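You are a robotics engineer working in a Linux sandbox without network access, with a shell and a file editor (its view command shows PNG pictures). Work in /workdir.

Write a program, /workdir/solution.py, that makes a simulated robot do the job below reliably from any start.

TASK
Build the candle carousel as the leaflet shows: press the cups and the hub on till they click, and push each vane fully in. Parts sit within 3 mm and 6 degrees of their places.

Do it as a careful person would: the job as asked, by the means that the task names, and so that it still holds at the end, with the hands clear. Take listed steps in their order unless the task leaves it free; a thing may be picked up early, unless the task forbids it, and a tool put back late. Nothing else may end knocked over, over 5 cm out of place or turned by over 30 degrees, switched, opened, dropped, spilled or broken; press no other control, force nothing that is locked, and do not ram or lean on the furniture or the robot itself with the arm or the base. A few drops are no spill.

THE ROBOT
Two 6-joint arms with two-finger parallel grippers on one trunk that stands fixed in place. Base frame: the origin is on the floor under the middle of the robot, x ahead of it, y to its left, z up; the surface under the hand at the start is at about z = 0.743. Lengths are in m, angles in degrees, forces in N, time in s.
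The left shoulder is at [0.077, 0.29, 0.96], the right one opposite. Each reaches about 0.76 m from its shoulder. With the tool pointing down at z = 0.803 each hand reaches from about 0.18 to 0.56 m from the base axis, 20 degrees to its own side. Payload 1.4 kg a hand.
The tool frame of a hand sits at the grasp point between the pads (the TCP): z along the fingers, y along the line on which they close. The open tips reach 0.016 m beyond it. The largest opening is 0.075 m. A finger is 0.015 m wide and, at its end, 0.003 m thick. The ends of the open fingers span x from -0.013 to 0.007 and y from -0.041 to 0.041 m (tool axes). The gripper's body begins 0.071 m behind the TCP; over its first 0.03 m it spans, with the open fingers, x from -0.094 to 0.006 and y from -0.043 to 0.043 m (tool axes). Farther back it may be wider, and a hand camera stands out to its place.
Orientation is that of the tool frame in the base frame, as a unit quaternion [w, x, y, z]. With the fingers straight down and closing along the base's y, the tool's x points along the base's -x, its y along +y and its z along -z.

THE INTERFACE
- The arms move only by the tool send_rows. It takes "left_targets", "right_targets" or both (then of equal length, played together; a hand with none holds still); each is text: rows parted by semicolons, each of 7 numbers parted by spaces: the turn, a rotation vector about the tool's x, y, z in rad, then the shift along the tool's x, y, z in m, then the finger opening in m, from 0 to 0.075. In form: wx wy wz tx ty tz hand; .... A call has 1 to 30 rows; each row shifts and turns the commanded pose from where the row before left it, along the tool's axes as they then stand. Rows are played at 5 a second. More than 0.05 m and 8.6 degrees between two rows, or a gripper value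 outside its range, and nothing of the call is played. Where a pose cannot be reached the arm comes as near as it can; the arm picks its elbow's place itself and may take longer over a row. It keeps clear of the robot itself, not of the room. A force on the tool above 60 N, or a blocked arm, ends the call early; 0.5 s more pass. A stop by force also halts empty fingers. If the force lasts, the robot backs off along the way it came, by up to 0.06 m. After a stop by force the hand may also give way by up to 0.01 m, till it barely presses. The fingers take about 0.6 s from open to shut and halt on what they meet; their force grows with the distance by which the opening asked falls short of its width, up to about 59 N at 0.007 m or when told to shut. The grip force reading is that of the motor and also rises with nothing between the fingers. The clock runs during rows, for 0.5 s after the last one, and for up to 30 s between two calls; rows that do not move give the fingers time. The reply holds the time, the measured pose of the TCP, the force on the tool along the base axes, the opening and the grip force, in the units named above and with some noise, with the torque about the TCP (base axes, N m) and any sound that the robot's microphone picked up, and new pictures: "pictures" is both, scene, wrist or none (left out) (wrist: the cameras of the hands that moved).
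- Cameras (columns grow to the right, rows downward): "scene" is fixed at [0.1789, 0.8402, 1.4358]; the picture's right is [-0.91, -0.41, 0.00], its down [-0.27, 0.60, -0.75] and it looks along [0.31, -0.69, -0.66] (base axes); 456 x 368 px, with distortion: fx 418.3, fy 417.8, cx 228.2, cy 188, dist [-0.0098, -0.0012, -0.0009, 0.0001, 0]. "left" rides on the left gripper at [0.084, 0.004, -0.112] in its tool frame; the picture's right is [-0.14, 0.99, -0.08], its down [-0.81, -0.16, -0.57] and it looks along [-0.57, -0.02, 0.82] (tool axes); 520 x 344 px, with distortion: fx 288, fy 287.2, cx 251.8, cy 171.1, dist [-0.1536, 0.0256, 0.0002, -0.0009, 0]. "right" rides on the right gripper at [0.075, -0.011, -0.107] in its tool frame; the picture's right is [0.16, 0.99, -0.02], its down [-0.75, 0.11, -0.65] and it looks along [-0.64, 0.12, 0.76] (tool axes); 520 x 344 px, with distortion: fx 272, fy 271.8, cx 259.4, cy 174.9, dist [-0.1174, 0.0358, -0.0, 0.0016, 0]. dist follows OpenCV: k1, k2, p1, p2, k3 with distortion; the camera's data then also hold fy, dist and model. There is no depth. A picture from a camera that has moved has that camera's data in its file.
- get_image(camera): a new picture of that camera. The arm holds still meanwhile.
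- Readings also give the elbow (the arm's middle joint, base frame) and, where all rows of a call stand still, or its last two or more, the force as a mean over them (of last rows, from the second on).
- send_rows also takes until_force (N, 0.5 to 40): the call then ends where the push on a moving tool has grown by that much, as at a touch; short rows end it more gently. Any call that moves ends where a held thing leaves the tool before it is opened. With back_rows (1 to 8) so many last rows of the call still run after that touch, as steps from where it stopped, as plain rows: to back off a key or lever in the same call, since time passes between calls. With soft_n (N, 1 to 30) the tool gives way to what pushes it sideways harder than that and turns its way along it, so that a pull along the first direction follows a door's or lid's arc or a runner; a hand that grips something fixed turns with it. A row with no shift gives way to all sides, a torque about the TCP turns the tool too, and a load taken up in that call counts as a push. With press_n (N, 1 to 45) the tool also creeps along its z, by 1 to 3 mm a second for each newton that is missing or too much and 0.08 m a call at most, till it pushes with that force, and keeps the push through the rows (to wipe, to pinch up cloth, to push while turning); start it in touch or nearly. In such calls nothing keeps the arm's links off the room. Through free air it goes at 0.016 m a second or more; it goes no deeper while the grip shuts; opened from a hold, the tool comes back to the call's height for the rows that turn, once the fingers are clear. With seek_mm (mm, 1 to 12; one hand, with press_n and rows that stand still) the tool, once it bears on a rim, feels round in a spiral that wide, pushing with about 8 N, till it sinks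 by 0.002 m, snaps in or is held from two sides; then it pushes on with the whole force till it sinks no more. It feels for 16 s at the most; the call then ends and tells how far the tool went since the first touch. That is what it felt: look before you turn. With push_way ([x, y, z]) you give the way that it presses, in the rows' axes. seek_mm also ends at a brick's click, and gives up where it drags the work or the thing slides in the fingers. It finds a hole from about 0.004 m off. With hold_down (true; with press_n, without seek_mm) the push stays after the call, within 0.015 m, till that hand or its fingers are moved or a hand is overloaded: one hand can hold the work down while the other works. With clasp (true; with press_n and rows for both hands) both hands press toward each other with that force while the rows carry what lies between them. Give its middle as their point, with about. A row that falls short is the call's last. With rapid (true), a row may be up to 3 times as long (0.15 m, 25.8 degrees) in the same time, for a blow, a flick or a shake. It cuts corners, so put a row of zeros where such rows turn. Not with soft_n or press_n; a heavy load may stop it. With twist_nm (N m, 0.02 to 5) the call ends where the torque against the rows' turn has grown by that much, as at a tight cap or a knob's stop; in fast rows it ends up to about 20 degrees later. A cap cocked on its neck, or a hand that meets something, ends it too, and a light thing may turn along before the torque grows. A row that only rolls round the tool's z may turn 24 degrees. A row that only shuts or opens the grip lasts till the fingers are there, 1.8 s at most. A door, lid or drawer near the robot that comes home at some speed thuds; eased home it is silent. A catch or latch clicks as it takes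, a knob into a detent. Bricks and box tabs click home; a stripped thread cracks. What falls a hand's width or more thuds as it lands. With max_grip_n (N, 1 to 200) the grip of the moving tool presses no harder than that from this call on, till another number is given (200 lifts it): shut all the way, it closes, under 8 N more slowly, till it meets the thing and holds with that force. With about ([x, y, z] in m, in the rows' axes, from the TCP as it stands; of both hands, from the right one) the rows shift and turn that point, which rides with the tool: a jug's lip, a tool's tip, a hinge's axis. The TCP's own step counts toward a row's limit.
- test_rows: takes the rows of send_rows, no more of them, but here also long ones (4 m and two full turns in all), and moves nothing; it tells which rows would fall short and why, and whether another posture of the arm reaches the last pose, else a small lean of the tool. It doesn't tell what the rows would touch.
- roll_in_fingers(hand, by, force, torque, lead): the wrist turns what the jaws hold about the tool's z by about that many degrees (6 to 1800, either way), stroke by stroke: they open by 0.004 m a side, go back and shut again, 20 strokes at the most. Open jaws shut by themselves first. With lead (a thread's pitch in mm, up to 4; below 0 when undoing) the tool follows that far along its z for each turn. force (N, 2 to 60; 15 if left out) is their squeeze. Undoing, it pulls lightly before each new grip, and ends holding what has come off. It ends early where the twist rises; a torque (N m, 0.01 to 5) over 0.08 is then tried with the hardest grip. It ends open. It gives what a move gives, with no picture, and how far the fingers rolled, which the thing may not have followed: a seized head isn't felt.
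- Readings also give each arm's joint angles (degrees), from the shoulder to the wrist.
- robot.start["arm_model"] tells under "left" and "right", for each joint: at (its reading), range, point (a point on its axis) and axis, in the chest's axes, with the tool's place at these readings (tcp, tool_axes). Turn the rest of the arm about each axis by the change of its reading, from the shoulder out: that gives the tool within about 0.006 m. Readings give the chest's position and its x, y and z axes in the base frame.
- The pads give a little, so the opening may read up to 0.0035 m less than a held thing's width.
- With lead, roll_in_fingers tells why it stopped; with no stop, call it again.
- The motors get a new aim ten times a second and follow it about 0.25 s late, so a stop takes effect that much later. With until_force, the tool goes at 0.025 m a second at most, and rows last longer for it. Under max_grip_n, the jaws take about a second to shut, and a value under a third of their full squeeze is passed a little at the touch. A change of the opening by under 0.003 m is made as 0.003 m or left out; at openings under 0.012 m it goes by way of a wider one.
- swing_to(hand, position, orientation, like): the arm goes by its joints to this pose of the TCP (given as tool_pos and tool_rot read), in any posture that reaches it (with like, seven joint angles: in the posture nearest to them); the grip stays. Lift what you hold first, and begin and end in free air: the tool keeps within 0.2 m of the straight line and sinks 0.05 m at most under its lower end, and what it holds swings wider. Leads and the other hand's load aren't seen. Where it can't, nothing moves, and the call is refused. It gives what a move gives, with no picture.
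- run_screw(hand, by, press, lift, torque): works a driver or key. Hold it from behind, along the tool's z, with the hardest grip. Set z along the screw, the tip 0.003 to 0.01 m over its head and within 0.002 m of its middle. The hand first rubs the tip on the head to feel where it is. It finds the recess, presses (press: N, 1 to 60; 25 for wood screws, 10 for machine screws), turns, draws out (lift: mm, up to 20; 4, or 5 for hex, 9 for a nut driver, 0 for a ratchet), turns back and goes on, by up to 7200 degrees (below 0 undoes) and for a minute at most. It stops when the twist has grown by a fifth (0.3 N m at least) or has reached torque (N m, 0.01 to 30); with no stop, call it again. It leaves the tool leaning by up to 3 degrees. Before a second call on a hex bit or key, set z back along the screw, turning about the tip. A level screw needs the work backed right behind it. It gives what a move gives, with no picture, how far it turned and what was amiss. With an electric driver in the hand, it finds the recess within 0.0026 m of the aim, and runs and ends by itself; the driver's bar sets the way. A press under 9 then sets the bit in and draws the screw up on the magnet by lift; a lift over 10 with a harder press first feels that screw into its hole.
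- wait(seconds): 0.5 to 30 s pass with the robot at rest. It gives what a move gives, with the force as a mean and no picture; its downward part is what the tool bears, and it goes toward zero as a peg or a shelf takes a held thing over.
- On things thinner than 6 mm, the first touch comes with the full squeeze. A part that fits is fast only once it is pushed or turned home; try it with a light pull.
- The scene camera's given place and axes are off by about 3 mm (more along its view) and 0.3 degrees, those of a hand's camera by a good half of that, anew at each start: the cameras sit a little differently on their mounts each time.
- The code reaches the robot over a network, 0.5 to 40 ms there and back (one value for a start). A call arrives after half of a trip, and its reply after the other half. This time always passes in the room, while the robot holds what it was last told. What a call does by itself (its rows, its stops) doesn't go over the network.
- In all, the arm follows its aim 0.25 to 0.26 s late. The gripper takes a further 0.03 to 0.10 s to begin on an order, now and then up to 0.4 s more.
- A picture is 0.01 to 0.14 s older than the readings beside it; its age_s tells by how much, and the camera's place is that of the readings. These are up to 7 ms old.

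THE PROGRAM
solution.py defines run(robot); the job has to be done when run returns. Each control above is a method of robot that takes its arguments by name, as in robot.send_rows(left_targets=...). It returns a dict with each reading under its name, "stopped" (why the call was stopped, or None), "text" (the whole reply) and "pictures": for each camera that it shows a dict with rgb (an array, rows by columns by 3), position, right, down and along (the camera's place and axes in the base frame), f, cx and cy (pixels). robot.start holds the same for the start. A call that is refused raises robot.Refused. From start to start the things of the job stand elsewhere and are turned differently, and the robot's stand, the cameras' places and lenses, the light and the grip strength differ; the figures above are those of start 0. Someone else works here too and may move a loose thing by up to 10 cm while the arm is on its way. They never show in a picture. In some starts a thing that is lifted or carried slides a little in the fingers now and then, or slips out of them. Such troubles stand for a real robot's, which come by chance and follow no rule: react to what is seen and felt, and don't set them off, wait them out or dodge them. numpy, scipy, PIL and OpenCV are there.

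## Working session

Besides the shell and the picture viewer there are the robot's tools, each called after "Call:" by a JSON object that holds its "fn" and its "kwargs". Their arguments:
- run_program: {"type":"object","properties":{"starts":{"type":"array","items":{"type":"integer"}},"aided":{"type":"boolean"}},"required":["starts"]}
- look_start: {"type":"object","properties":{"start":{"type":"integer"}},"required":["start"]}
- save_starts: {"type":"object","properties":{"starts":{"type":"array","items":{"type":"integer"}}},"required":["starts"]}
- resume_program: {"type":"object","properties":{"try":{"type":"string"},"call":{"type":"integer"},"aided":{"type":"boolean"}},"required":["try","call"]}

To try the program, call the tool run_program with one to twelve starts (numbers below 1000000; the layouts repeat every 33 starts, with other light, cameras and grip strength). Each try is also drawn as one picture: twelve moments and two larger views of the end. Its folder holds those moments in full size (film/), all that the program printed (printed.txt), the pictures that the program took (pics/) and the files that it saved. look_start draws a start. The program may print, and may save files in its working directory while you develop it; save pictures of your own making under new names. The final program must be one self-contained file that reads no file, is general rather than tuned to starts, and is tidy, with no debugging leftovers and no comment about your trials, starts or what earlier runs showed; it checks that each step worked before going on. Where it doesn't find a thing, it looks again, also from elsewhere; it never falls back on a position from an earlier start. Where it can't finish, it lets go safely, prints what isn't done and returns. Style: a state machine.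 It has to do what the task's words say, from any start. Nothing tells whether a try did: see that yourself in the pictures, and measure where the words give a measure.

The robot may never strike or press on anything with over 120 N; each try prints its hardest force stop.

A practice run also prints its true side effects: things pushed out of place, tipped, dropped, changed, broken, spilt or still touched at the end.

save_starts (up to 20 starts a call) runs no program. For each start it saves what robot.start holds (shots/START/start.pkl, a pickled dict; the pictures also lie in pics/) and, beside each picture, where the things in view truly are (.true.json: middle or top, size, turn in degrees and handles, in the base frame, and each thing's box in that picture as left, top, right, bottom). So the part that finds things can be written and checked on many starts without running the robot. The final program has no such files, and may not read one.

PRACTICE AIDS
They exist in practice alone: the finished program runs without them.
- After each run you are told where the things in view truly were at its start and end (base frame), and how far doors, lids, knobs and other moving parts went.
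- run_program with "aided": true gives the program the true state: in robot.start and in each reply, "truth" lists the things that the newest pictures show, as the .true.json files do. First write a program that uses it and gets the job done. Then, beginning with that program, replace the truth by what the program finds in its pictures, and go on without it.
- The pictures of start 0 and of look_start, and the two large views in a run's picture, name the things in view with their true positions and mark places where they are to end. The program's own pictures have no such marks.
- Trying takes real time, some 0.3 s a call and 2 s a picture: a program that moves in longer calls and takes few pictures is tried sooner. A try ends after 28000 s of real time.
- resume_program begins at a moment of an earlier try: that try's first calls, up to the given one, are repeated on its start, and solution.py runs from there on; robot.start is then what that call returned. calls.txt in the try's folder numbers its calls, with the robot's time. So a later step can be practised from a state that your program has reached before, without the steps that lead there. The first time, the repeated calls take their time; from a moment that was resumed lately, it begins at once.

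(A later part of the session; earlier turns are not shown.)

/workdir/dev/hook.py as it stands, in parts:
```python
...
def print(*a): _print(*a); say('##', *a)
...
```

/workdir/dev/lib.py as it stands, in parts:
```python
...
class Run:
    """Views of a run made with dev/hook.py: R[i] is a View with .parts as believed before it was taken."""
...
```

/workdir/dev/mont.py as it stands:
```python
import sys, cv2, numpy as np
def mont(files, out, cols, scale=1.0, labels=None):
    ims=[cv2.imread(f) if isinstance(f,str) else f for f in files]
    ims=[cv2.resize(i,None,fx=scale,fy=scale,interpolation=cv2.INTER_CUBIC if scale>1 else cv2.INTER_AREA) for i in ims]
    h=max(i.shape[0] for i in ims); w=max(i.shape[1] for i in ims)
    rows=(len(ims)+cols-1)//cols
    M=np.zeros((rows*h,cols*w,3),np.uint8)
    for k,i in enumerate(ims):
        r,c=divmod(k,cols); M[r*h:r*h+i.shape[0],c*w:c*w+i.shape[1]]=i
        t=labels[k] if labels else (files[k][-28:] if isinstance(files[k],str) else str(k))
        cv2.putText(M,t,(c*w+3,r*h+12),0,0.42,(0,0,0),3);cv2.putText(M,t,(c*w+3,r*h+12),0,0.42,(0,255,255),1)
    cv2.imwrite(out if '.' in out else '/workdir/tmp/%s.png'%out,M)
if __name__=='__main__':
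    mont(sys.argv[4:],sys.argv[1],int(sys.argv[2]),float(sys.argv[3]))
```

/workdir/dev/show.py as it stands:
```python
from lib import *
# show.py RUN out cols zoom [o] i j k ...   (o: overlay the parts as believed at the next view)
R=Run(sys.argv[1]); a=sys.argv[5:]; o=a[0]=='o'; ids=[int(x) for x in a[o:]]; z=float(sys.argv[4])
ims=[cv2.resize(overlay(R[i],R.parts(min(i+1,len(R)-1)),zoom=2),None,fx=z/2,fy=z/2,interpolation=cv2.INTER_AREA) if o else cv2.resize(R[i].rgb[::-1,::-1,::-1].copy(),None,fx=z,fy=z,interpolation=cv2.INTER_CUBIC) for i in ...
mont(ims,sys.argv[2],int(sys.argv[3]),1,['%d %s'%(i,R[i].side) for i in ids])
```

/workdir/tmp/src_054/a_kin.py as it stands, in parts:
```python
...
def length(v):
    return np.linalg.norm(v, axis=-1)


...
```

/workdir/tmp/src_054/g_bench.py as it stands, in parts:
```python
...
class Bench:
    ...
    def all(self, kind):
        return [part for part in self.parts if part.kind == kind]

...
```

```bash
cd /workdir && grep -n "^choose\|## Set\|## The\|!!" runs/054_start113/dev.txt | cut -c1-170 | head -60
```

```text
2:choose t104 c88 JOB carry right cup [373.5 -80.7 749.7] -> [ 460.  -430.   750.2] pitch 29 cost 0.0
23:choose t159 c116 JOB carry right cup [ 395.3 -167.9  750. ] -> [ 530.  -360.   750.2] pitch 29 cost 0.0
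44:choose t200 c146 JOB slide right foot [606.2 -61.4 750.2] -> [430.  -80.  750.2] turn 18 pitch 37 cost 0.1
55:choose t238 c171 JOB carry right cup [ 532.  -360.6  750.4] -> [ 386.3 -155.5  768.2] pitch 21 cost 0.1
96:   !! 319.4 {'heard': 'snap'}
104:choose t326 c240 JOB carry right cup [ 462.2 -432.5  750.3] -> [368.6 -26.7 770.7] pitch 21 cost 0.1
145:   !! 399.7 {'heard': 'snap'}
153:choose t407 c303 JOB carry right cup [ 438.4 -326.1  750.4] -> [ 513.9 -135.9  772.5] pitch 13 cost 0.2
191:   !! 475.9 {'heard': 'snap'}
199:choose t483 c364 JOB carry right cup [ 387.5 -529.9  750.2] -> [494.6  -8.2 771.4] pitch 21 cost 0.1
240:   !! 557.9 {'heard': 'snap'}
249:choose t566 c433 JOB carry left candle [487.2 435.2 747.9] -> [495.6  -8.4 783.9] pitch 29 cost 0.0
282:choose t634 c485 JOB carry left candle [399.1 350.6 748.1] -> [ 386.3 -153.6  780.6] pitch 29 cost 0.0
314:choose t694 c536 JOB carry right candle [ 503.1 -238.7  748.8] -> [ 513.5 -135.7  783.8] pitch 37 cost 0.1
347:choose t766 c592 JOB carry right candle [ 525.2 -270.7  749.3] -> [368.4 -26.3 780.7] pitch 29 cost 0.0
380:choose t836 c647 JOB carry right spindle [ 690.8 -324.   751.3] -> [441.2 -81.  774.2] pitch 45 cost 0.2
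405:## The spindle did not go home; trying again.
429:choose t944 c738 JOB carry right fir [ 618.1 -210.3  750.9] -> [ 431.3 -125.2  783.2] pitch 45 cost 0.2
463:choose t1009 c786 JOB carry left fir [434.5 398.  749.8] -> [408.1 -54.7 781.6] pitch 45 cost 1.7
496:choose t1071 c831 JOB carry right fir [760.8 -58.8 752.1] -> [390.  190.  750.2] pitch 68 cost 3.7
507:## Setback in 'carry': no place for the fir
513:## Setback in 'carry': no place for the fir
519:## Setback in 'carry': no place for the fir
525:## Setback in 'carry': no place for the fir
540:choose t1161 c887 JOB slide left spindle [440.6 -81.5 776.3] -> [440.6 -81.5 776.3] turn 15 pitch 30 cost 0.1
551:choose t1203 c908 JOB carry right fir [ 506.1 -350.9  751.6] -> [476.3 -53.  784.4] pitch 5 cost 1.2
585:choose t1268 c956 JOB carry right hub [397.7  82.2 750.6] -> [437.1 -82.4 966.5] pitch 29 cost 0.0
618:   !! 1336.2 {'heard': 'snap'}
626:choose t1343 c1019 JOB carry left vane [517.9 256.  766.2] -> [423.4 -76.3 978.3] pitch 8 cost 0.2
668:choose t1435 c1099 JOB rake left vane [585.1 260.2 766.5] -> [536.5 259.7 766.5] pitch 25 cost 0.4
677:choose t1476 c1120 JOB carry left vane [540.2 255.6 766.7] -> [426.1 -92.1 980.4] pitch 0 cost 0.3
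719:choose t1572 c1198 JOB rake left vane [653.4 263.9 766.3] -> [524.8 258.6 766.3] pitch 40 cost 0.7
729:## Setback in 'review': a vane is not where it was
732:choose t1658 c1242 JOB carry left vane [508.3 226.5 765.9] -> [409.8 177.6 752.2] pitch 16 cost 0.4
752:choose t1706 c1272 JOB carry right vane [410.  179.8 750.6] -> [441.3 -97.3 979.8] pitch 16 cost -0.1
791:choose t1800 c1342 JOB slide right hub [439.  -82.9 965.6] -> [439.  -82.9 965.6] turn 45 pitch 29 cost 0.0
802:choose t1829 c1360 JOB carry left vane [510.3 385.9 765.9] -> [425.4 -72.1 980.6] pitch 16 cost 0.2
844:choose t1924 c1438 JOB rake left vane [578.1 389.9 766. ] -> [519.3 388.8 766. ] pitch 20 cost 0.3
853:choose t1965 c1458 JOB slide right hub [439.2 -82.  965.7] -> [439.2 -82.  965.7] turn 75 pitch 30 cost 0.0
864:choose t2003 c1479 JOB carry left vane [522.2 384.7 766.1] -> [424.2 -74.7 981.3] pitch 16 cost 0.4
903:choose t2091 c1550 PRODS r-27
909:choose t2135 c1569 JOB rake left vane [645.4 393.9 766.7] -> [516.9 388.7 766.7] pitch 40 cost 0.7
918:choose t2181 c1589 JOB slide right hub [440.  -81.4 965.5] -> [440.  -81.4 965.5] turn 60 pitch 29 cost 0.0
929:choose t2216 c1608 JOB carry left vane [521.6 385.6 767.1] -> [424.4 -75.2 981.3] pitch 16 cost 0.2
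968:choose t2303 c1678 PRODS l94+r-86 l154+r-26 l34+r-146
986:## The carousel is built.
```

```bash
cd /workdir && sed -n 426,470p runs/054_start118/dev.txt | cut -c1-200; sed -n 851,1012p runs/054_start118/dev.txt | cut -c1-200
```

```text
choose t896 c715 JOB slide left spindle [ 407.6 -100.9  764.9] -> [ 407.6 -100.9  764.9] turn -30 pitch 28 cost 0.0
      fit confirm [] spindle 0.00 [0. 0. 0.] [ 0. -0.  0.]
      fit confirm [163] spindle 0.91 [1.3 1.4 1.5] [0.  0.  0.2]
      fit confirm [163, 164] spindle 0.92 [-0.4  0.1  0.3] [-0.   0.  -0.4]
  approach t920 c724 miss [ 0.5 -0.3  0.5]
  grasp t924 c725 width 16.6 of 17.1
  slide t929 c729 
  release t933 c731 
      turn spindle 1.4
      fit confirm [165, 166] spindle 0.89 [-1.6  0.5 -0.1] [ 0.  -0.  -0.5]
  review t938 c736 
choose t938 c736 JOB carry right fir [261.5 350.8 744.4] -> [ 436.1 -130.1  773.5] pitch 52 cost 0.2
      fit confirm [167] fir 0.70 [-0.4 -1.6 -0.3] [0. 0. 0.]
      fit confirm [167, 168] fir 0.78 [-0.2  0.4 -0.4] [0. 0. 0.]
      fit confirm [167, 168, 169] fir 0.74 [-0.2  0.2  0.1] [0. 0. 0.]
  approach t966 c750 miss [-0.8 -0.5  0.1]
  grasp t968 c751 width 26.2 of 27.5
  lift t971 c753 
      fit check_hold [170] fir 0.61 [0.3 0.8 0.3] [-0.6 -0.3 -0. ]
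      fit check_hold [170] fir 0.62 [0.4 1.  0.3] [-0.7 -0.3 -0.1]
      fit check_hold [170] fir 0.26 [ 2.2  7.7 -1.8] [-4.3  6.2 -0.3]
      fit check_hold [170] fir 0.12 [ 0.1 -0.6  4.2] [-9.5  2.3  0.1]
  carry t981 c757 hold [0.2 1.  0.4] [ 0.2  0.8 -0.5]
      fit check_hold [171, 172] fir 0.73 [ 1.2 -0.6 -0.5] [-0.4  0.1 -0.1]
      fit check_hold [171, 172] fir 0.73 [ 1.2 -0.7 -0.5] [-0.4  0.1 -0.1]
      fit check_hold [171, 172] fir 0.22 [-2.3  9.5 13.9] [-6.5 -2.3 -0. ]
      fit check_hold [171, 172] fir 0.15 [-1.8  4.4  4.7] [-0.2  0.4 -0.1]
      turn spindle 3.4
      fit sight [171, 172] spindle 0.86 [-0.3 -1.4 -0.1] [-0.  -0.  -3.2]
  sight t988 c762 rel [ 0.4 -0.8 38.6] [-0.6  0.3 -0.4]
      fit measure [173, 174] spindle 0.84 [ 0.1 -0.3  0.2] [-0.  -0.  -0.1] fir 0.72 [-0.5  0.  -0.5] [ 0.  -0.1 -0.1]
    seen rel [-1.2  0.2 18.1] [-0.3  0.3  0.2]
      fit measure [175, 176] spindle 0.82 [-0.3  0.1  0. ] [ 0.  -0.   0.1] fir 0.72 [ 0.3 -0.2 -0.2] [-0.1 -0.1  0.1]
    seen rel [ 0.1 -0.2 12.5] [-0.1 -0.   0.1]
  align t998 c777 rel [-0.2  0.2 11.4] [0.  0.1 0.1]
  insert t1000 c778 rel [0.8 0.2 1.3] [0.  0.1 0.1]
  lower t1001 c779 rel [-0.3 -0.1  1.4] [0.  0.1 0.1]
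      push 4 0.0 left 1.7 [-3.   0.5  3.3]
  press t1004 c782 rel [ 0.2 -0.5  2.8] [-0.2  0.2  0.2]
  release t1008 c784 
      fit measure [177, 178] spindle 0.83 [-0.2  0.3 -0.3] [ 0.  -0.   0.1] fir 0.78 [0.7 1.  1.4] [0.  0.2 0.3]
    seen rel [0.9 0.7 1.6] [0.  0.2 0.2]
## A fir is fitted.
  inspect t1009 c788 
choose t1009 c788 JOB carry right hub [314.3 146.1 744.3] -> [ 407.  -103.9  946.2] pitch 21 cost 0.1
choose t1966 c1481 PRODS l98+r-82 l158+r-22 l38+r-142
  prod t2035 c1508 
   scene
      true vanes t2035  -146:1.1 -86:1.4 -26:0.7 34:1.3 94:1.6 154:1.6
      turn hub -3.9
  audit t2064 c1523 [2.4 2.1 2.1 2.  2.4 2.6][-145.7  -85.7  -25.7  154.3   94.3   34.3]
      fit sign_off [356, 357, 358, 359] foot 0.83 [-0.3 -0.4  0.3] [ 0.  -0.   0.9]
      turn spindle -17.9
      fit sign_off [356, 357, 358] candle 0.74 [-6.1  3.8 -0.5] [ 0.2  0.2 -0. ]
      fit sign_off [356, 357, 358, 359] candle 0.85 [-0.7  7.2 -1.1] [-0.2 -0.2 -0.1]
      fit sign_off [356, 358, 359] candle 0.82 [ 3.4  0.6 -1.3] [-0.4 -0.4 -0.1]
      fit sign_off [356, 357, 358, 359] candle 0.83 [-2.4 -2.4 -1.3] [-0.8 -0.2  0.1]
      fit sign_off [356, 357, 359] fir 0.11 [-5.4 -1.7  0.8] [0.3 0.8 0. ]
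      fit sign_off [356, 357, 358, 359] fir 0.73 [ 2.4 -0.4  0.7] [-0.6  0.1  0.1]
      fit sign_off [356, 357, 358, 359] fir 0.70 [-0.2 -3.5  1.1] [ 0.2 -0.3  0.1]
## Setback in 'sign_off': a fir is not where it was
  recover t2107 c1539 
  search t2175 c1570 parts 20
choose t2175 c1570 JOB carry right fir [614.1 -63.7 761.7] -> [299.1  71.2 763.2] pitch 32 cost 3.7
      fit confirm [369] fir 0.52 [1.2 4.6 0.6] [ 1.   1.7 -5.2]
      fit likeness [370] fir 0.32 [1.1 0.8 0.4] [ 0.2  0.6 -2.5]
      fit confirm [369, 370] fir 0.46 [ 1.2  4.3 -2.8] [-0.1 -2.7 -4.3]
      fit confirm [369, 370, 371] fir 0.43 [ 1.6  2.6 -1.2] [-0.4 -0.8 -4.8]
  approach t2216 c1581 miss [ 0.  -0.2  0.6]
  grasp t2219 c1582 width 26.9 of 27.5
  lift t2222 c1584 
      fit check_hold [372] fir 0.43 [-2.3  0.   3. ] [2.6 7.5 0.3]
      fit check_hold [372] fir 0.49 [-4.7  1.5  5.3] [ 4.1 11.1 -1.3]
      fit check_hold [372] fir 0.37 [-0.5 -2.5 15.8] [-0.5 -0.2  3.8]
      fit check_hold [372] fir 0.31 [ 1.8 -4.2  2.9] [ 7.2 18.8  4.2]
  carry t2230 c1587 hold [ 3.4 -0.2 -4.6] [ 1.1 11.5  2.3]
      fit check_hold [373] fir 0.55 [0.2 0.4 0.1] [-0.5  0.4 -1. ]
      fit check_hold [373] fir 0.55 [0.2 0.4 0.2] [-0.7  0.6 -1.1]
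      fit check_hold [373] fir 0.53 [-0.1 -0.3 18.5] [-1.   0.1  0. ]
      fit check_hold [373] fir 0.04 [ 3.4  7.8 -5.6] [ 1.8 -1.   0.1]
  set_down t2234 c1591 
  release t2238 c1593 
      fit likeness [375] fir 0.20 [0.6 0.7 0.8] [-0.   0.3  1. ]
      fit confirm [374, 375] fir 0.67 [ 4.5 10.5 -0.5] [-0.8 -0.8 -5.6]
  review t2245 c1598 
choose t2245 c1598 JOB carry left fir [303.6  81.7 762.7] -> [299.1  71.2 763.2] pitch 37 cost 1.1
      fit confirm [376] fir 0.72 [0.8 1.2 0.2] [-0.8  0.5 -1. ]
      fit confirm [376, 377] fir 0.78 [ 0.8 -0.1 -0.7] [ 0.7 -0.5  0.7]
      fit confirm [376, 377, 378] fir 0.83 [ 0.  -0.  -0.3] [ 0.   0.5 -0.1]
  approach t2298 c1610 miss [ 0.6  0.4 -0.3]
  grasp t2300 c1611 width 26.0 of 27.5
  lift t2303 c1613 
      fit check_hold [379] fir 0.75 [-1.6  0.6 -0.7] [-0.8  0.4 -1.2]
      fit check_hold [379] fir 0.75 [-1.7  0.5 -0.9] [-0.8  0.4 -1.2]
      fit check_hold [379] fir 0.75 [-1.7  0.5 16.7] [-0.8  0.4 -1.2]
      fit check_hold [379] fir 0.51 [0.1 0.9 5.8] [10.3 -7.3 -0.7]
  carry t2305 c1616 hold [-1.2  0.6  1.2] [-0.6  0.7  1. ]
      fit check_hold [380] fir 0.74 [-0.2  0.3  0.9] [-0.5  0.5  0. ]
      fit check_hold [380] fir 0.73 [-0.2  0.3  1. ] [-0.6  0.6  0. ]
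      fit check_hold [380] fir 0.73 [-0.2  0.3 18.5] [-0.5  0.6  0. ]
      fit check_hold [380] fir 0.51 [1.9 1.5 6.9] [11.7 -6.3  0.9]
  set_down t2310 c1621 
  release t2313 c1623 
      fit confirm [381, 382] fir 0.77 [ 1.1  1.3 -0.8] [-0.5  0.   0.1]
  review t2322 c1628 
choose t2322 c1628 JOB carry left fir [300.2  72.5 762.3] -> [428.7 -65.7 775.6] pitch 50 cost 2.4
      fit confirm [383] fir 0.75 [ 0.2 -0.3 -0.4] [ 0.3 -0.3  0.2]
      fit confirm [383, 384] fir 0.68 [ 1.4 -1.3 -1.7] [ 1.2 -0.1  0.5]
      fit confirm [383, 384, 385] fir 0.68 [-0.5  0.2  0.3] [-0.9  0.2 -0.7]
  approach t2339 c1638 miss [-0.1 -0.1 -0.9]
  grasp t2341 c1639 width 25.8 of 27.5
  lift t2344 c1641 
      fit check_hold [386] fir 0.56 [-1.2 -0.2 -0.2] [-0.  -0.3  0.3]
      fit check_hold [386] fir 0.56 [-1.3 -0.3 -0.2] [-0.1 -0.3  0.2]
      fit check_hold [386] fir 0.56 [-1.3 -0.3 17.5] [-0.1 -0.3  0.3]
      fit check_hold [386] fir 0.06 [ 0.1  0.2 -5. ] [ 7.7 -4.3  0.2]
  carry t2356 c1645 hold [0.1 0.9 0.1] [-0.4  0.2  0.4]
      fit check_hold [387, 388] fir 0.56 [ 0.4 -0.2  1. ] [-2.2  0.3 -0.2]
      fit check_hold [387, 388] fir 0.56 [ 0.4 -0.2  1.4] [-2.5  0.5 -0.1]
      fit check_hold [387, 388] fir 0.35 [-0.6 -2.   9.7] [ 2.7 -0.   0.2]
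      fit check_hold [387, 388] fir 0.19 [-0.1 -0.4  8. ] [ 2.4 -0.9  0.2]
      turn spindle 0.5
      fit sight [387, 388] spindle 0.89 [ 1.  -2.2 -1.7] [-0. -0. -5.]
  sight t2363 c1650 rel [-0.4 -0.3 65.9] [-5.3 -0.4  4.3]
      fit measure [389, 390] spindle 0.90 [ 0.1 -0.1 -1.5] [-0.  -0.  -0.2] fir 0.54 [-0.2 -0.3  2.3] [ 0.3 -0.2  0.1]
    seen rel [  4.2 -11.   68.4] [-7.   0.2  0. ]
      fit measure [391, 392] spindle 0.89 [ 0.2  0.2 -0.9] [0.  0.  0.1] fir 0.56 [0.5 0.6 0.7] [ 2.9 -0.2  0.4]
    seen rel [  2.6 -14.1  70.9] [-7.   0.6 -0.4]
      fit measure [393, 394] spindle 0.89 [-0.3 -0.2 -0.6] [-0.   0.  -0.3] fir 0.58 [ 0.3 -0.7 -0.1] [-0.9  0.1 -0.1]
    seen rel [  3.2 -16.5  73.7] [-11.9   1.   -0.8]
  align t2397 c1678 rel [  3.2 -14.8  73.6] [-11.7   1.4  -0.9]
    rub rel [  6.9 -15.7  72.7] [-12.3   0.7  -0.8] rel [-3.1  2.2 68.9] [-0.1  0.5 -0.3]
  insert t2430 c1684 rel [ 10.8 -14.4  71.4] [-11.5   0.3  -0.6]
## The fir did not go home; trying again.
  back_out t2434 c1685 
      fit check_hold [395, 396] fir 0.63 [-0.4  0.1 -1.5] [-0.6  0.5 -0.1]
      fit check_hold [395, 396] fir 0.54 [-0.9 -0.1 -2.5] [-0.5  0.5 -0.1]
      fit check_hold [395, 396] fir 0.51 [-2.4 -2.1 10.7] [ 1. -0. -0.]
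      fit check_hold [395, 396] fir 0.16 [-1.1 -4.5  4.9] [-2.8  0.7 -0.1]
      turn spindle 4.6
      fit sight [395, 396] spindle 0.89 [ 0.1  0.4 -0.7] [-0.   0.  -2.5]
  sight t2444 c1691 rel [ 13.5 -19.   75.8] [-18.3   0.9  -3.4]
      fit measure [397, 398] spindle 0.88 [ 1.3  1.6 -0.1] [ 0.   0.  -0.6] fir 0.60 [-0.6 -0.5 -0.8] [ 0.8 -0.9  0.1]
    seen rel [  1.9 -15.8  69.7] [-8.9 -0.4 -0.5]
      fit measure [399, 400] spindle 0.88 [-0.9 -0.8 -0.4] [ 0.   0.  -1.7] fir 0.61 [0.9 0.6 0.5] [-0.1 -0.   0.2]
    seen rel [  4.9 -13.   70.7] [-10.7   0.9   0.8]
      fit measure [401, 402] spindle 0.88 [ 1.1  1.  -0. ] [-0.   0.   0.5] fir 0.63 [-0.6 -0.8 -0.4] [-0.3 -0.2  0.3]
    seen rel [  4.1 -15.7  69.7] [-10.7   0.7  -0.8]
      fit measure [403, 404] spindle 0.88 [-0.6 -0.7 -0.1] [-0.  0. -0.] fir 0.64 [ 0.4  0.7 -0.2] [ 0.4  0.3 -0.1]
    seen rel [  5.1 -15.5  70. ] [-11.1   1.7  -0.8]
  align t2484 c1726 rel [  5.2 -15.1  69.2] [-10.6   0.2  -1. ]
    rub rel [  8.5 -17.3  68.6] [-11.5  -0.1  -0.7] rel [-1.   1.4 68.3] [-0.7  0.7  0.1]
  insert t2516 c1732 rel [ 11.7 -15.1  68.2] [-11.3  -0.2  -0.3]
## The fir did not go home; trying again.
  back_out t2520 c1733 
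      fit check_hold [405, 406] fir 0.45 [-0.4 -0.3 -0.5] [-0.4  0.5 -0.2]
      fit check_hold [405, 406] fir 0.44 [-0.4 -0.7 -1.2] [-0.2  0.3 -0.3]
      fit check_hold [405, 406] fir 0.27 [-2.1 -5.5  5.1] [ 4.3 -2.9  1.1]
      fit check_hold [405, 406] fir 0.11 [  1.3   0.1 -13.4] [16.9 -5.4  2.3]
      turn spindle 2.2
      fit sight [405, 406] spindle 0.91 [-0.3 -0.9  1.3] [-0.   0.  -1.5]
  sight t2530 c1739 rel [ 18.1 -18.3  70.7] [-17.5  -0.4  -1.8]
      fit measure [407, 408] spindle 0.90 [ 1.2  1.2 -0.2] [-0.   0.  -0.9] fir 0.59 [-0.  -0.9  1.1] [-0.7 -0.8  0. ]
    seen rel [  3.7 -15.7  68.8] [-9.3 -0.9  0.1]
      fit measure [409, 410] spindle 0.90 [-0.7 -0.4 -0.3] [-0.  -0.   0.1] fir 0.54 [1.2 1.4 0.5] [ 1.8  0.6 -0.3]
    seen rel [  3.7 -14.1  70. ] [-8.3  1.9 -0.9]
      fit measure [411, 412] spindle 0.89 [0.8 0.4 0. ] [ 0.  -0.   0.1] fir 0.57 [-0.7 -0.9  0.2] [-0.8 -0.2  0. ]
    seen rel [  2.6 -16.7  69.9] [-11.2   0.8  -1.1]
      fit measure [413, 414] spindle 0.90 [-0.9 -0.4 -0.2] [-0.  -0.   0.1] fir 0.56 [1.2 0.6 0.2] [ 0.2 -0.5  0. ]
    seen rel [  6.5 -13.8  70.3] [-10.3   0.1  -0.9]
  align t2569 c1774 rel [  7.3 -14.9  69.2] [-10.7   0.2  -0.7]
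    rub rel [ 13.3 -16.9  67.5] [-11.8  -1.4  -0.7] rel [-3.3  3.3 71.8] [-0.9  1.5 -0.1]
  insert t2602 c1780 rel [ 15.9 -15.5  66.8] [-11.4  -2.1  -0.6]
## The fir did not go home; trying again.
  back_out t2606 c1781 
   !! 2614.2 {'heard': 'pop'}
      fit check_hold [415, 416] fir 0.30 [-0.1 -0.1 -0.6] [-0.5 -0.7  0.1]
      fit check_hold [415, 416] fir 0.29 [ 3.8 -0.6 -2.6] [-0.1  0.5 -0.1]
      fit check_hold [415, 416] fir 0.18 [-0.7 -0.9 11.3] [ 2.8 -1.8  0.4]
      fit check_hold [415, 416] fir 0.12 [ -7.5 -14.4   2.6] [ 0.8 -0.3  0.1]
      turn spindle 4.1
      fit sight [415, 416] spindle 0.85 [-0.2 -0.1  0.1] [-0.   0.  -1.6]
  sight t2617 c1787 rel [ 15.8 -12.7  32.7] [-11.   -2.5  -3.1]
      fit measure [417, 418] spindle 0.86 [-0.2 -0.7  1.7] [ 0.   0.  -1.8] fir 0.59 [-0.4  2.1 -2.9] [0.4 1.1 0.3]
    seen rel [-2.1  9.5 10.8] [0.7 1.9 2.3]
      fit measure [419, 420] spindle 0.81 [0.2 0.3 0.5] [ 0.  -0.  -0.8] fir 0.63 [-0.7  0.2 -0.4] [0.2 0.3 0.1]
    seen rel [-2.6  1.9 10. ] [0.7 0.9 0.9]
      fit measure [421, 422] spindle 0.81 [-0.4  0.2  0.1] [-0.  -0.  -0.5] fir 0.62 [-0.3  0.3  0.4] [0.1 0.1 0.1]
    seen rel [-2.7  1.5 10.5] [0.4 0.9 0.7]
  align t2636 c1815 rel [-1.7  1.2 10.6] [0.3 0.6 0.1]
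    rub rel [-1.4 -0.7 11.7] [-0.7  1.1  0.3] rel [-4.6  1.5  9.3] [ 0.7  1.1 -0.1]
  insert t2651 c1819 rel [-4.4 -1.3 11.3] [-0.8  1.9 -0. ]
## The fir did not go home; trying again.
  back_out t2655 c1820 
      fit check_hold [423] fir 0.57 [-0.6 -1.9  0.4] [-1.  -0.1 -0.2]
      fit check_hold [423] fir 0.57 [-0.6 -2.1  0.5] [-1.1 -0.1 -0.2]
      fit check_hold [423] fir 0.57 [-0.7 -2.3 17.8] [-1.  -0.   0.2]
      fit check_hold [423] fir 0.21 [0.2 2.1 5.4] [10.1 -4.  -0.1]
## Setback in 'carry': no place for the fir
  recover t2665 c1826 
      fit check_hold [424] fir 0.56 [-0.1 -0.1 -0.1] [ 0.4 -0.   0.1]
      fit check_hold [424] fir 0.56 [-0.2 -0.1 -0.1] [0.4 0.  0.1]
      fit check_hold [424] fir 0.52 [-0.1 -0.4 17.9] [-0.8  0.3 -0.2]
      fit check_hold [424] fir 0.17 [1.2 3.8 6.1] [ 9.6 -4.3 -0.4]
## Setback in 'carry': no place for the fir
  recover t2669 c1831 
      fit check_hold [425] fir 0.52 [ 0.1 -0.3 -0.4] [-0.8 -0.4  0.2]
```

```bash
cd /workdir/dev && cat > tf.py <<'E'
from lib import *
# tf.py RUN kind a b : truth of the things of a kind, printed when they change
R=Run(sys.argv[1]); last={}
for i in range(int(sys.argv[3]),min(int(sys.argv[4]),len(R))):
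    T=R.meta[i]['truth']; T=T.get('things') if isinstance(T,dict) else T
    for t in T or []:
        if sys.argv[2] in t['name']:
            c=np.array(t['centre'])*1000; key=t['name']
            if all(length(c-o)>2 for o in last.get(key,[])[-3:]): print(i,R.meta[i]['side'][0],key,c.round(1),(np.array(t['size'])*1000).round(0)); last.setdefault(key,[]).append(c)
E
OMP_NUM_THREADS=1 python tf.py 054_start118 fir 0 2000 | head -70
```

```text
0 l little fir [338. 229. 773.] [28. 28. 59.]
0 l little fir [ 434. -242.  773.] [28. 28. 59.]
0 l little fir [263. 351. 773.] [28. 28. 59.]
142 l little fir [340. 229. 861.] [28. 28. 59.]
143 l little fir [401. -62. 843.] [28. 28. 59.]
143 l little fir [ 434. -242.  773.] [28. 28. 59.]
143 l little fir [263. 351. 773.] [28. 28. 59.]
145 l little fir [400. -61. 823.] [28. 28. 59.]
147 l little fir [401. -60. 815.] [28. 28. 59.]
147 l little fir [ 434. -242.  773.] [28. 28. 59.]
147 l little fir [263. 351. 773.] [28. 28. 59.]
149 l little fir [400. -63. 804.] [28. 28. 59.]
154 r little fir [ 435. -241.  864.] [28. 28. 59.]
155 r little fir [ 377. -131.  841.] [28. 28. 59.]
155 r little fir [263. 351. 773.] [28. 28. 59.]
156 l little fir [400. -63. 804.] [28. 28. 59.]
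157 r little fir [ 376. -131.  819.] [28. 28. 59.]
159 r little fir [ 378. -132.  815.] [28. 28. 59.]
159 r little fir [263. 351. 773.] [28. 28. 59.]
160 l little fir [400. -63. 804.] [28. 28. 59.]
161 r little fir [ 378. -130.  804.] [28. 28. 59.]
165 l little fir [646. -63. 762.] [28. 28. 59.]
165 l little fir [ 369. -112.  804.] [28. 28. 59.]
165 l little fir [263. 351. 773.] [28. 28. 59.]
170 r little fir [263. 349. 855.] [28. 28. 59.]
171 r little fir [646. -63. 762.] [28. 28. 59.]
171 r little fir [ 369. -112.  804.] [28. 28. 59.]
171 r little fir [ 438. -132.  840.] [28. 28. 59.]
173 r little fir [ 436. -132.  821.] [28. 28. 59.]
174 l little fir [646. -63. 762.] [28. 28. 59.]
174 l little fir [ 369. -112.  804.] [28. 28. 59.]
175 r little fir [ 437. -132.  815.] [28. 28. 59.]
177 r little fir [ 437. -132.  804.] [28. 28. 59.]
178 l little fir [646. -63. 762.] [28. 28. 59.]
178 l little fir [ 369. -113.  804.] [28. 28. 59.]
239 r little fir [ 373. -122.  804.] [28. 28. 59.]
239 r little fir [ 444. -124.  804.] [28. 28. 59.]
240 r little fir [646. -63. 762.] [28. 28. 59.]
265 r little fir [ 417. -142.  804.] [28. 28. 59.]
265 r little fir [438. -74. 804.] [28. 28. 59.]
291 r little fir [ 443. -125.  804.] [28. 28. 59.]
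291 r little fir [410. -62. 804.] [28. 28. 59.]
292 r little fir [646. -63. 762.] [28. 28. 59.]
315 r little fir [ 388. -138.  804.] [28. 28. 59.]
315 r little fir [ 449. -102.  804.] [28. 28. 59.]
323 r little fir [368. -98. 804.] [28. 28. 59.]
323 r little fir [ 425. -140.  804.] [28. 28. 59.]
325 l little fir [646. -63. 762.] [28. 28. 59.]
352 l little fir [ 423. -141.  804.] [28. 28. 59.]
353 l little fir [368. -96. 804.] [28. 28. 59.]
372 r little fir [618. -78. 844.] [28. 28. 59.]
373 r little fir [318.  98. 786.] [28. 28. 59.]
373 r little fir [ 423. -141.  804.] [28. 28. 59.]
374 r little fir [322. 104. 754.] [28. 28. 59.]
374 r little fir [368. -96. 804.] [28. 28. 59.]
379 l little fir [319. 105. 841.] [28. 28. 59.]
379 l little fir [ 423. -141.  804.] [28. 28. 59.]
380 l little fir [313.  95. 787.] [28. 28. 59.]
380 l little fir [368. -96. 804.] [28. 28. 59.]
381 l little fir [314.  95. 754.] [28. 28. 59.]
381 l little fir [ 423. -141.  804.] [28. 28. 59.]
386 l little fir [314.  96. 842.] [28. 28. 59.]
386 l little fir [368. -96. 804.] [28. 28. 59.]
387 l little fir [433. -69. 869.] [28. 28. 59.]
387 l little fir [ 423. -141.  804.] [28. 28. 59.]
389 l little fir [438. -79. 871.] [28. 28. 59.]
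389 l little fir [368. -96. 804.] [28. 28. 59.]
391 l little fir [437. -81. 873.] [28. 28. 59.]
391 l little fir [ 423. -141.  804.] [28. 28. 59.]
393 l little fir [438. -81. 875.] [28. 28. 59.]
```

```bash
cd /workdir/dev && OMP_NUM_THREADS=1 python show.py 054_start118 a 3 1.1 161 162 163 164 165 166; cat > tq.py <<'E'
from lib import *
R=Run(sys.argv[1])
for i in range(int(sys.argv[3]),int(sys.argv[4])):
    T=R.meta[i]['truth']; T=T.get('things') if isinstance(T,dict) else T
    print(i,R.meta[i]['side'][0],*['%s %s %s;'%(t['name'][-4:],(np.array(t['centre'])*1000).round(1),{k:v for k,v in t.items() if k not in ('name','centre','size','box')}) for t in T if any(s in t['name'] for s in sys.argv[2].split(','))])
E
OMP_NUM_THREADS=1 python tq.py 054_start118 fir 160 167
```

```text
160 l  fir [400. -63. 804.] {'yaw': -136.0, 'tilt': 0, 'foot_top_z': [0.775, 0.834]};  fir [ 378. -132.  815.] {'yaw': 39.0, 'tilt': 2, 'foot_top_z': [0.785, 0.845]};  fir [263. 351. 773.] {'yaw': -114.0, 'tilt': 0, 'foot_top_z': [0.743, 0.802]};
161 r  fir [399. -62. 804.] {'yaw': -136.0, 'tilt': 0, 'foot_top_z': [0.775, 0.834]};  fir [ 378. -130.  804.] {'yaw': 39.0, 'tilt': 0, 'foot_top_z': [0.775, 0.834]};  fir [263. 351. 773.] {'yaw': -114.0, 'tilt': 0, 'foot_top_z': [0.743, 0.802]};
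162 l  fir [399. -62. 804.] {'yaw': -136.0, 'tilt': 0, 'foot_top_z': [0.775, 0.834]};  fir [ 378. -130.  804.] {'yaw': 39.0, 'tilt': 0, 'foot_top_z': [0.775, 0.834]};  fir [263. 351. 773.] {'yaw': -114.0, 'tilt': 0, 'foot_top_z': [0.743, 0.802]};
163 l  fir [399. -62. 804.] {'yaw': -136.0, 'tilt': 0, 'foot_top_z': [0.775, 0.834]};  fir [ 378. -130.  804.] {'yaw': 39.0, 'tilt': 0, 'foot_top_z': [0.775, 0.834]};  fir [263. 351. 773.] {'yaw': -114.0, 'tilt': 0, 'foot_top_z': [0.743, 0.802]};
164 l  fir [399. -62. 804.] {'yaw': -136.0, 'tilt': 0, 'foot_top_z': [0.775, 0.834]};  fir [ 378. -130.  804.] {'yaw': 39.0, 'tilt': 0, 'foot_top_z': [0.775, 0.834]};  fir [263. 351. 773.] {'yaw': -114.0, 'tilt': 0, 'foot_top_z': [0.743, 0.802]};
165 l  fir [646. -63. 762.] {'yaw': -143.0, 'tilt': 68, 'foot_top_z': [0.733, 0.791]};  fir [ 369. -112.  804.] {'yaw': 10.0, 'tilt': 0, 'foot_top_z': [0.775, 0.834]};  fir [263. 351. 773.] {'yaw': -114.0, 'tilt': 0, 'foot_top_z': [0.743, 0.802]};
166 l  fir [646. -63. 762.] {'yaw': -143.0, 'tilt': 68, 'foot_top_z': [0.733, 0.791]};  fir [ 369. -112.  804.] {'yaw': 10.0, 'tilt': 0, 'foot_top_z': [0.775, 0.834]};  fir [263. 351. 773.] {'yaw': -114.0, 'tilt': 0, 'foot_top_z': [0.743, 0.802]};
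```

View /workdir/tmp/a.png

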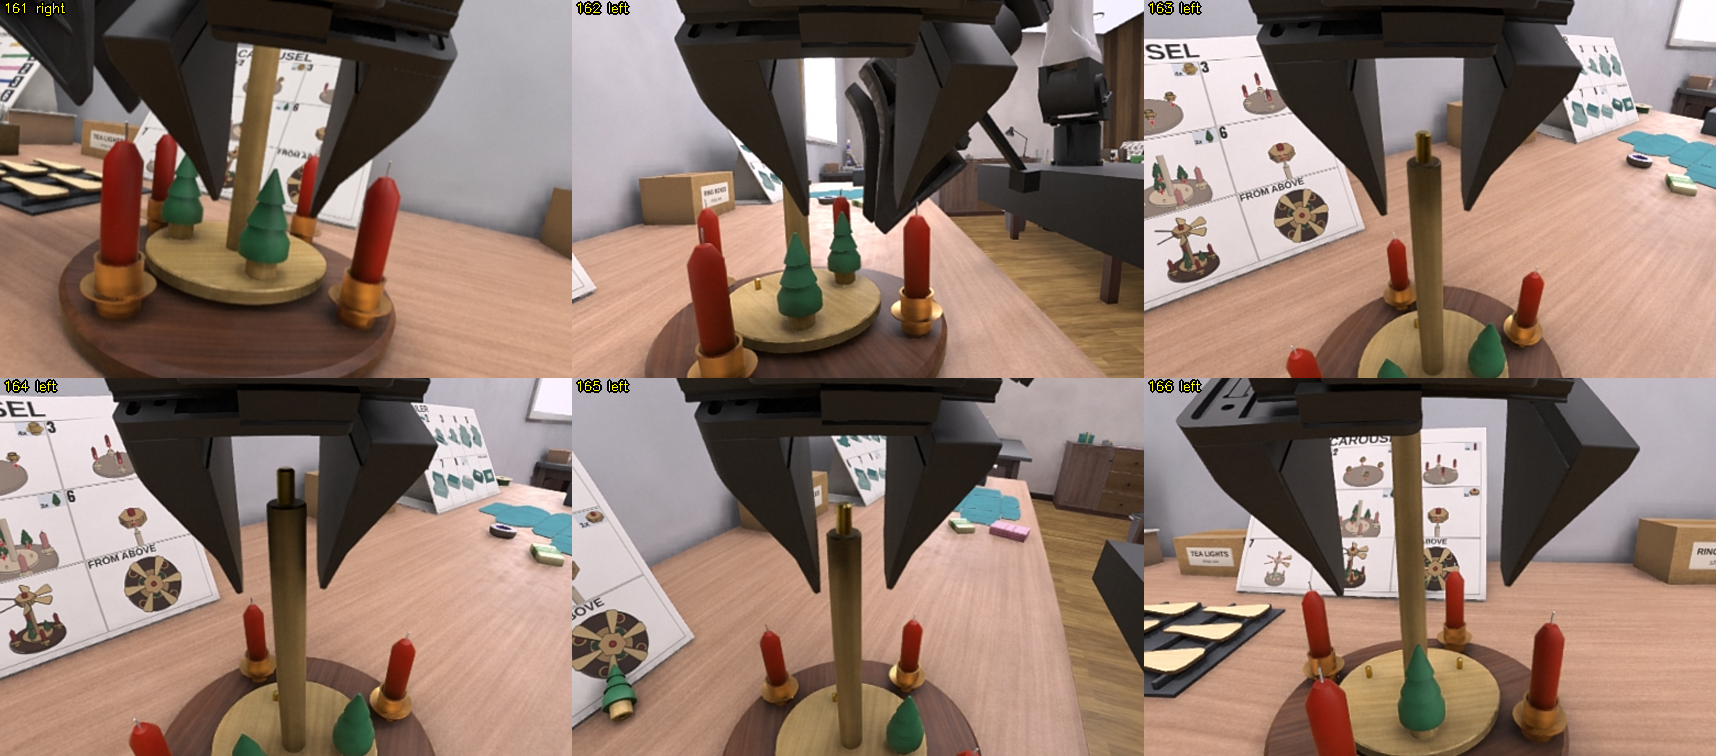

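```bash
cd /workdir/dev && OMP_NUM_THREADS=1 python show.py 054_start118 a 3 1.1 o 386 387 388 390 418 424; ls ../runs/054_start118 | head -30; ls ../runs/054_start118/film
```

```text
calls.txt
dev.txt
film
film.png
pics
printed.txt
solution.py
state_1007.pkl
state_1029.pkl
state_1050.pkl
state_112.pkl
state_1126.pkl
state_1148.pkl
state_1226.pkl
state_1243.pkl
state_1318.pkl
state_1336.pkl
state_1355.pkl
state_1374.pkl
state_1405.pkl
state_1481.pkl
state_1570.pkl
state_1598.pkl
state_1628.pkl
state_175.pkl
state_234.pkl
state_294.pkl
state_353.pkl
state_405.pkl
state_453.pkl
00_0s.png
01_78s.png
02_144s.png
03_285s.png
04_549s.png
05_843s.png
06_1041s.png
07_1330s.png
08_1682s.png
09_2142s.png
10_2404s.png
11_2714s.png
```

View /workdir/tmp/a.png

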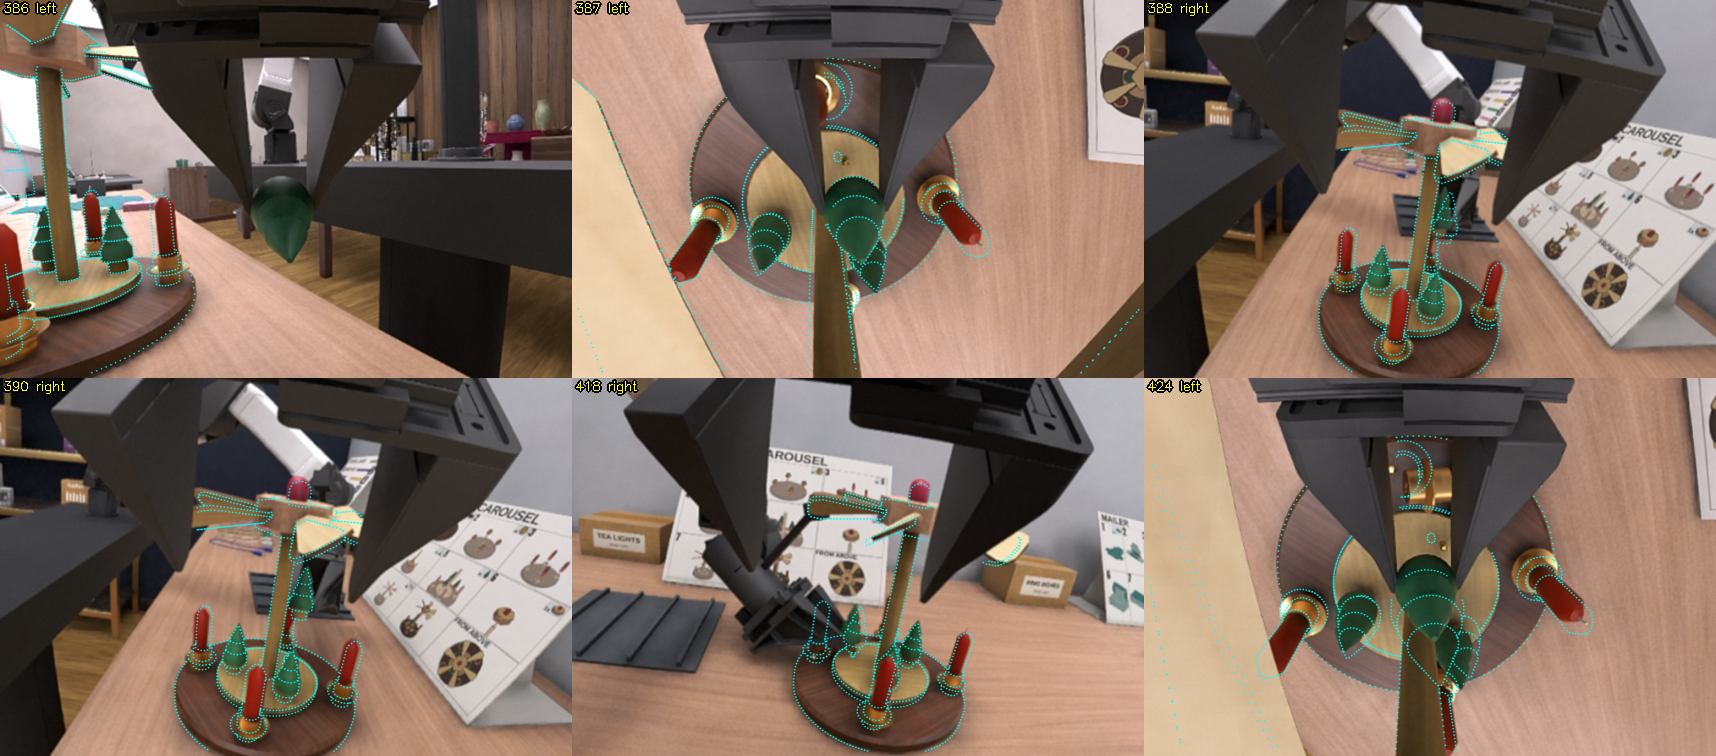

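```bash
cd /workdir/dev && cat pl.py; cat ../src/b_view.py | sed -n 1,75p
```

```text
from lib import *
def bench_of(s):
    S = pickle.load(open(f'/workdir/tmp/scene{s}.pkl', 'rb')); B = Bench(FakeRobot(s%33))
    for A in B.arms: A.calibration.adopt(S['cals'][A.side])
    B.parts = [Part(*p) for p in S['parts']]; B.foot = B.parts[0]; B.unseen_height = 0; B.table = B.parts[0].place[2]; B.scale = B.parts[0].scale; B.map_surroundings(S['marks'])
    return B
def pitch(T): return np.arccos(np.clip(-T[2,2],-1,1))/DEG
def play(s,B,P):
    t=time.time(); out=[]
    for n in range(70):
        if not B.undone(): break
        j=P.next_job(next(iter(B.undone())))
        if j is None: out.append('STUCK %s'%[p.place[:2] for p in B.loose(next(iter(B.undone())))]); break
        tag=j.arm.side[0].upper()+j.part.kind[:3]+'%d'%round(pitch(j.grip.tool))
        if j.manner=='carry':
            c,_,sp=seating(B.space(j.arm,[j.part],True),j.goal,[j.grip]); j.part.pose=j.goal.pose@sp; j.part.shifts+=1
            if j.goal.base: j.part.seat=j.goal; j.goal.part=j.part
            out.append(('' if j.goal.base else '>')+tag+(':%.1f'%c if c>1 else ''))
        else:
            if j.manner=='rake': j=j._replace(goal=j.goal[1])
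            D=j.goal@inverse(j.part.pose); out.append('[%s %s%d]'%(tag,'r' if not j.grip.opening else '',round(length(j.goal[:3,3]-j.part.place)*1000+rotvec_of(D)[2]/DEG))); j.part.pose=j.goal
    print(s,P.site,'n',n,'%ds'%(time.time()-t),' '.join(out),flush=True)
    if not B.undone():
        V=B.all('vane'); o=[]; t=time.time()
        for n in range(4):
            j=P.prod(V)
            if not j: o.append('STUCK'); break
            if j.manner!='prod': o.append('SPIN%d'%round(rotvec_of(j.goal@inverse(j.part.pose))[2]/DEG)); j.part.pose=j.goal; continue
            for e in j.goal: o.append('+'.join('%s%d/%d'%(p.arm.side[0],heading(p.vane.seat.outward)/DEG,pitch(p.start)+.5) for p in e)); [V.remove(p.vane) for p in e]
            if not V: break
        print('   prods %ds'%(time.time()-t),*o)
if __name__=='__main__':
  for s in map(int,sys.argv[1:]): B=bench_of(s); play(s,B,Planner(B))


# ---------------------------------------------------------------------------
# Pictures, and the calibration of the arms from them.
# ---------------------------------------------------------------------------

FINGER_TIP = np.array([(7, 0, 16), (7, 2.5, 16), (-2, 0, 16), (-2, 2.5, 16), (6, 0.5, -8), (6, 6.5, -8), (-21, 0.5, -8), (-21, 6.5, -8)]) * MM
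FINGER_ROOT = np.array([(6, 0.5, -8), (6, 6.5, -8), (-21, 0.5, -8), (-50, 2, -45), (-94, 3, -66), (3, 2, -70),
                        (3, 26.5, -70), (3, 24.5, -56), (-94, 26, -70)]) * MM
PALM = np.array(list(itertools.product((-94, 6), (-44, 44), (-67, -140)))) * MM


class View:
    """A picture from a hand's camera, with the true poses of camera and tool."""

    def __init__(self, picture, arm):
        self.rgb = np.ascontiguousarray(picture["rgb"], np.uint8)
        self.focal = np.array([picture["f"], picture.get("fy", picture["f"])], float)
        self.centre = np.array([picture["cx"], picture["cy"]], float)
        self.dist = np.array(picture.get("dist", np.zeros(5)), float)
        axes = Rotation.from_matrix(np.transpose([picture["right"], picture["down"], picture["along"]]))
        self.read_camera = pose(picture["position"], axes.as_rotvec())
        self.read_tool, self.angles, self.play = arm.read_tool, arm.angles, arm.play
        self.width, self.calibration = arm.width, arm.calibration
        self.colour = np.sqrt(cv2.GaussianBlur(self.rgb.astype(np.float32) ** 2, (0, 0), 0.7))
        self.locate()
        self.free = self._beside_hand()

    def locate(self):
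        correction = self.calibration.correction(self.angles, self.play)
        self.tool = correction @ self.read_tool
        self.camera = correction @ self.read_camera @ self.calibration.mount()

    @property
    def eye(self):
        return self.camera[:3, 3]

    def _beside_hand(self):
        """For each pixel, how many pixels away the hand itself or the picture's border is."""
        mask = np.zeros(self.rgb.shape[:2], np.uint8)
        mask[1:-1, 1:-1] = 1
        solids = [(piece + EY * self.width / 2) * (1, way, 1) for piece in (FINGER_TIP, FINGER_ROOT) for way in (1, -1)]
        for corners in solids + [PALM]:
            points = (corners[:, None] + corners[None]).reshape(-1, 3) / 2
            cv2.fillConvexPoly(mask, cv2.convexHull(np.round(self.project(carry(self.tool, points))).astype(np.int32)), 0)
        return cv2.distanceTransform(mask, cv2.DIST_L2, 3)

    def project(self, points):
        local = (np.asarray(points) - self.eye) @ self.camera[:3, :3]
        flat = local[..., :2] / np.maximum(local[..., 2:], MM)
        r2 = np.minimum((flat * flat).sum(-1, keepdims=True), 3.0)
        k1, k2, p1, p2, _ = self.dist
        near = np.clip(flat, -2, 2)
        skew = 2 * near[..., :1] * near[..., 1:] * (p1, p2) + (r2 + 2 * near * near) * (p2, p1)
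        return (flat * (1 + k1 * r2 + k2 * r2 * r2) + skew) * self.focal + self.centre

    def flatten(self, pixels):
        """Pixels as points of an ideal picture, one unit ahead of the camera."""
        K = np.array([[self.focal[0], 0, self.centre[0]], [0, self.focal[1], self.centre[1]], [0, 0, 1]])
        pixels = np.array(pixels, float).reshape(-1, 1, 2)
        flat = cv2.undistortPointsIter(pixels, K, self.dist, None, None, (3, 30, 1e-6)).reshape(-1, 2)
        return np.c_[flat, np.ones(len(flat))]

    def rays(self, pixels):
        return unit(self.flatten(pixels) @ self.camera[:3, :3].T)

    def on_level(self, pixels, height):
        rays = self.rays(pixels)
        return self.eye + rays * (height - self.eye[2]) / rays[:, 2:]


def sample(image, pixels):
    """The image's values at any array of pixel places; zero outside it."""
    flat = np.clip(pixels, -9, 9999).reshape(-1, 2).astype(np.float32)
    count = len(flat)
```

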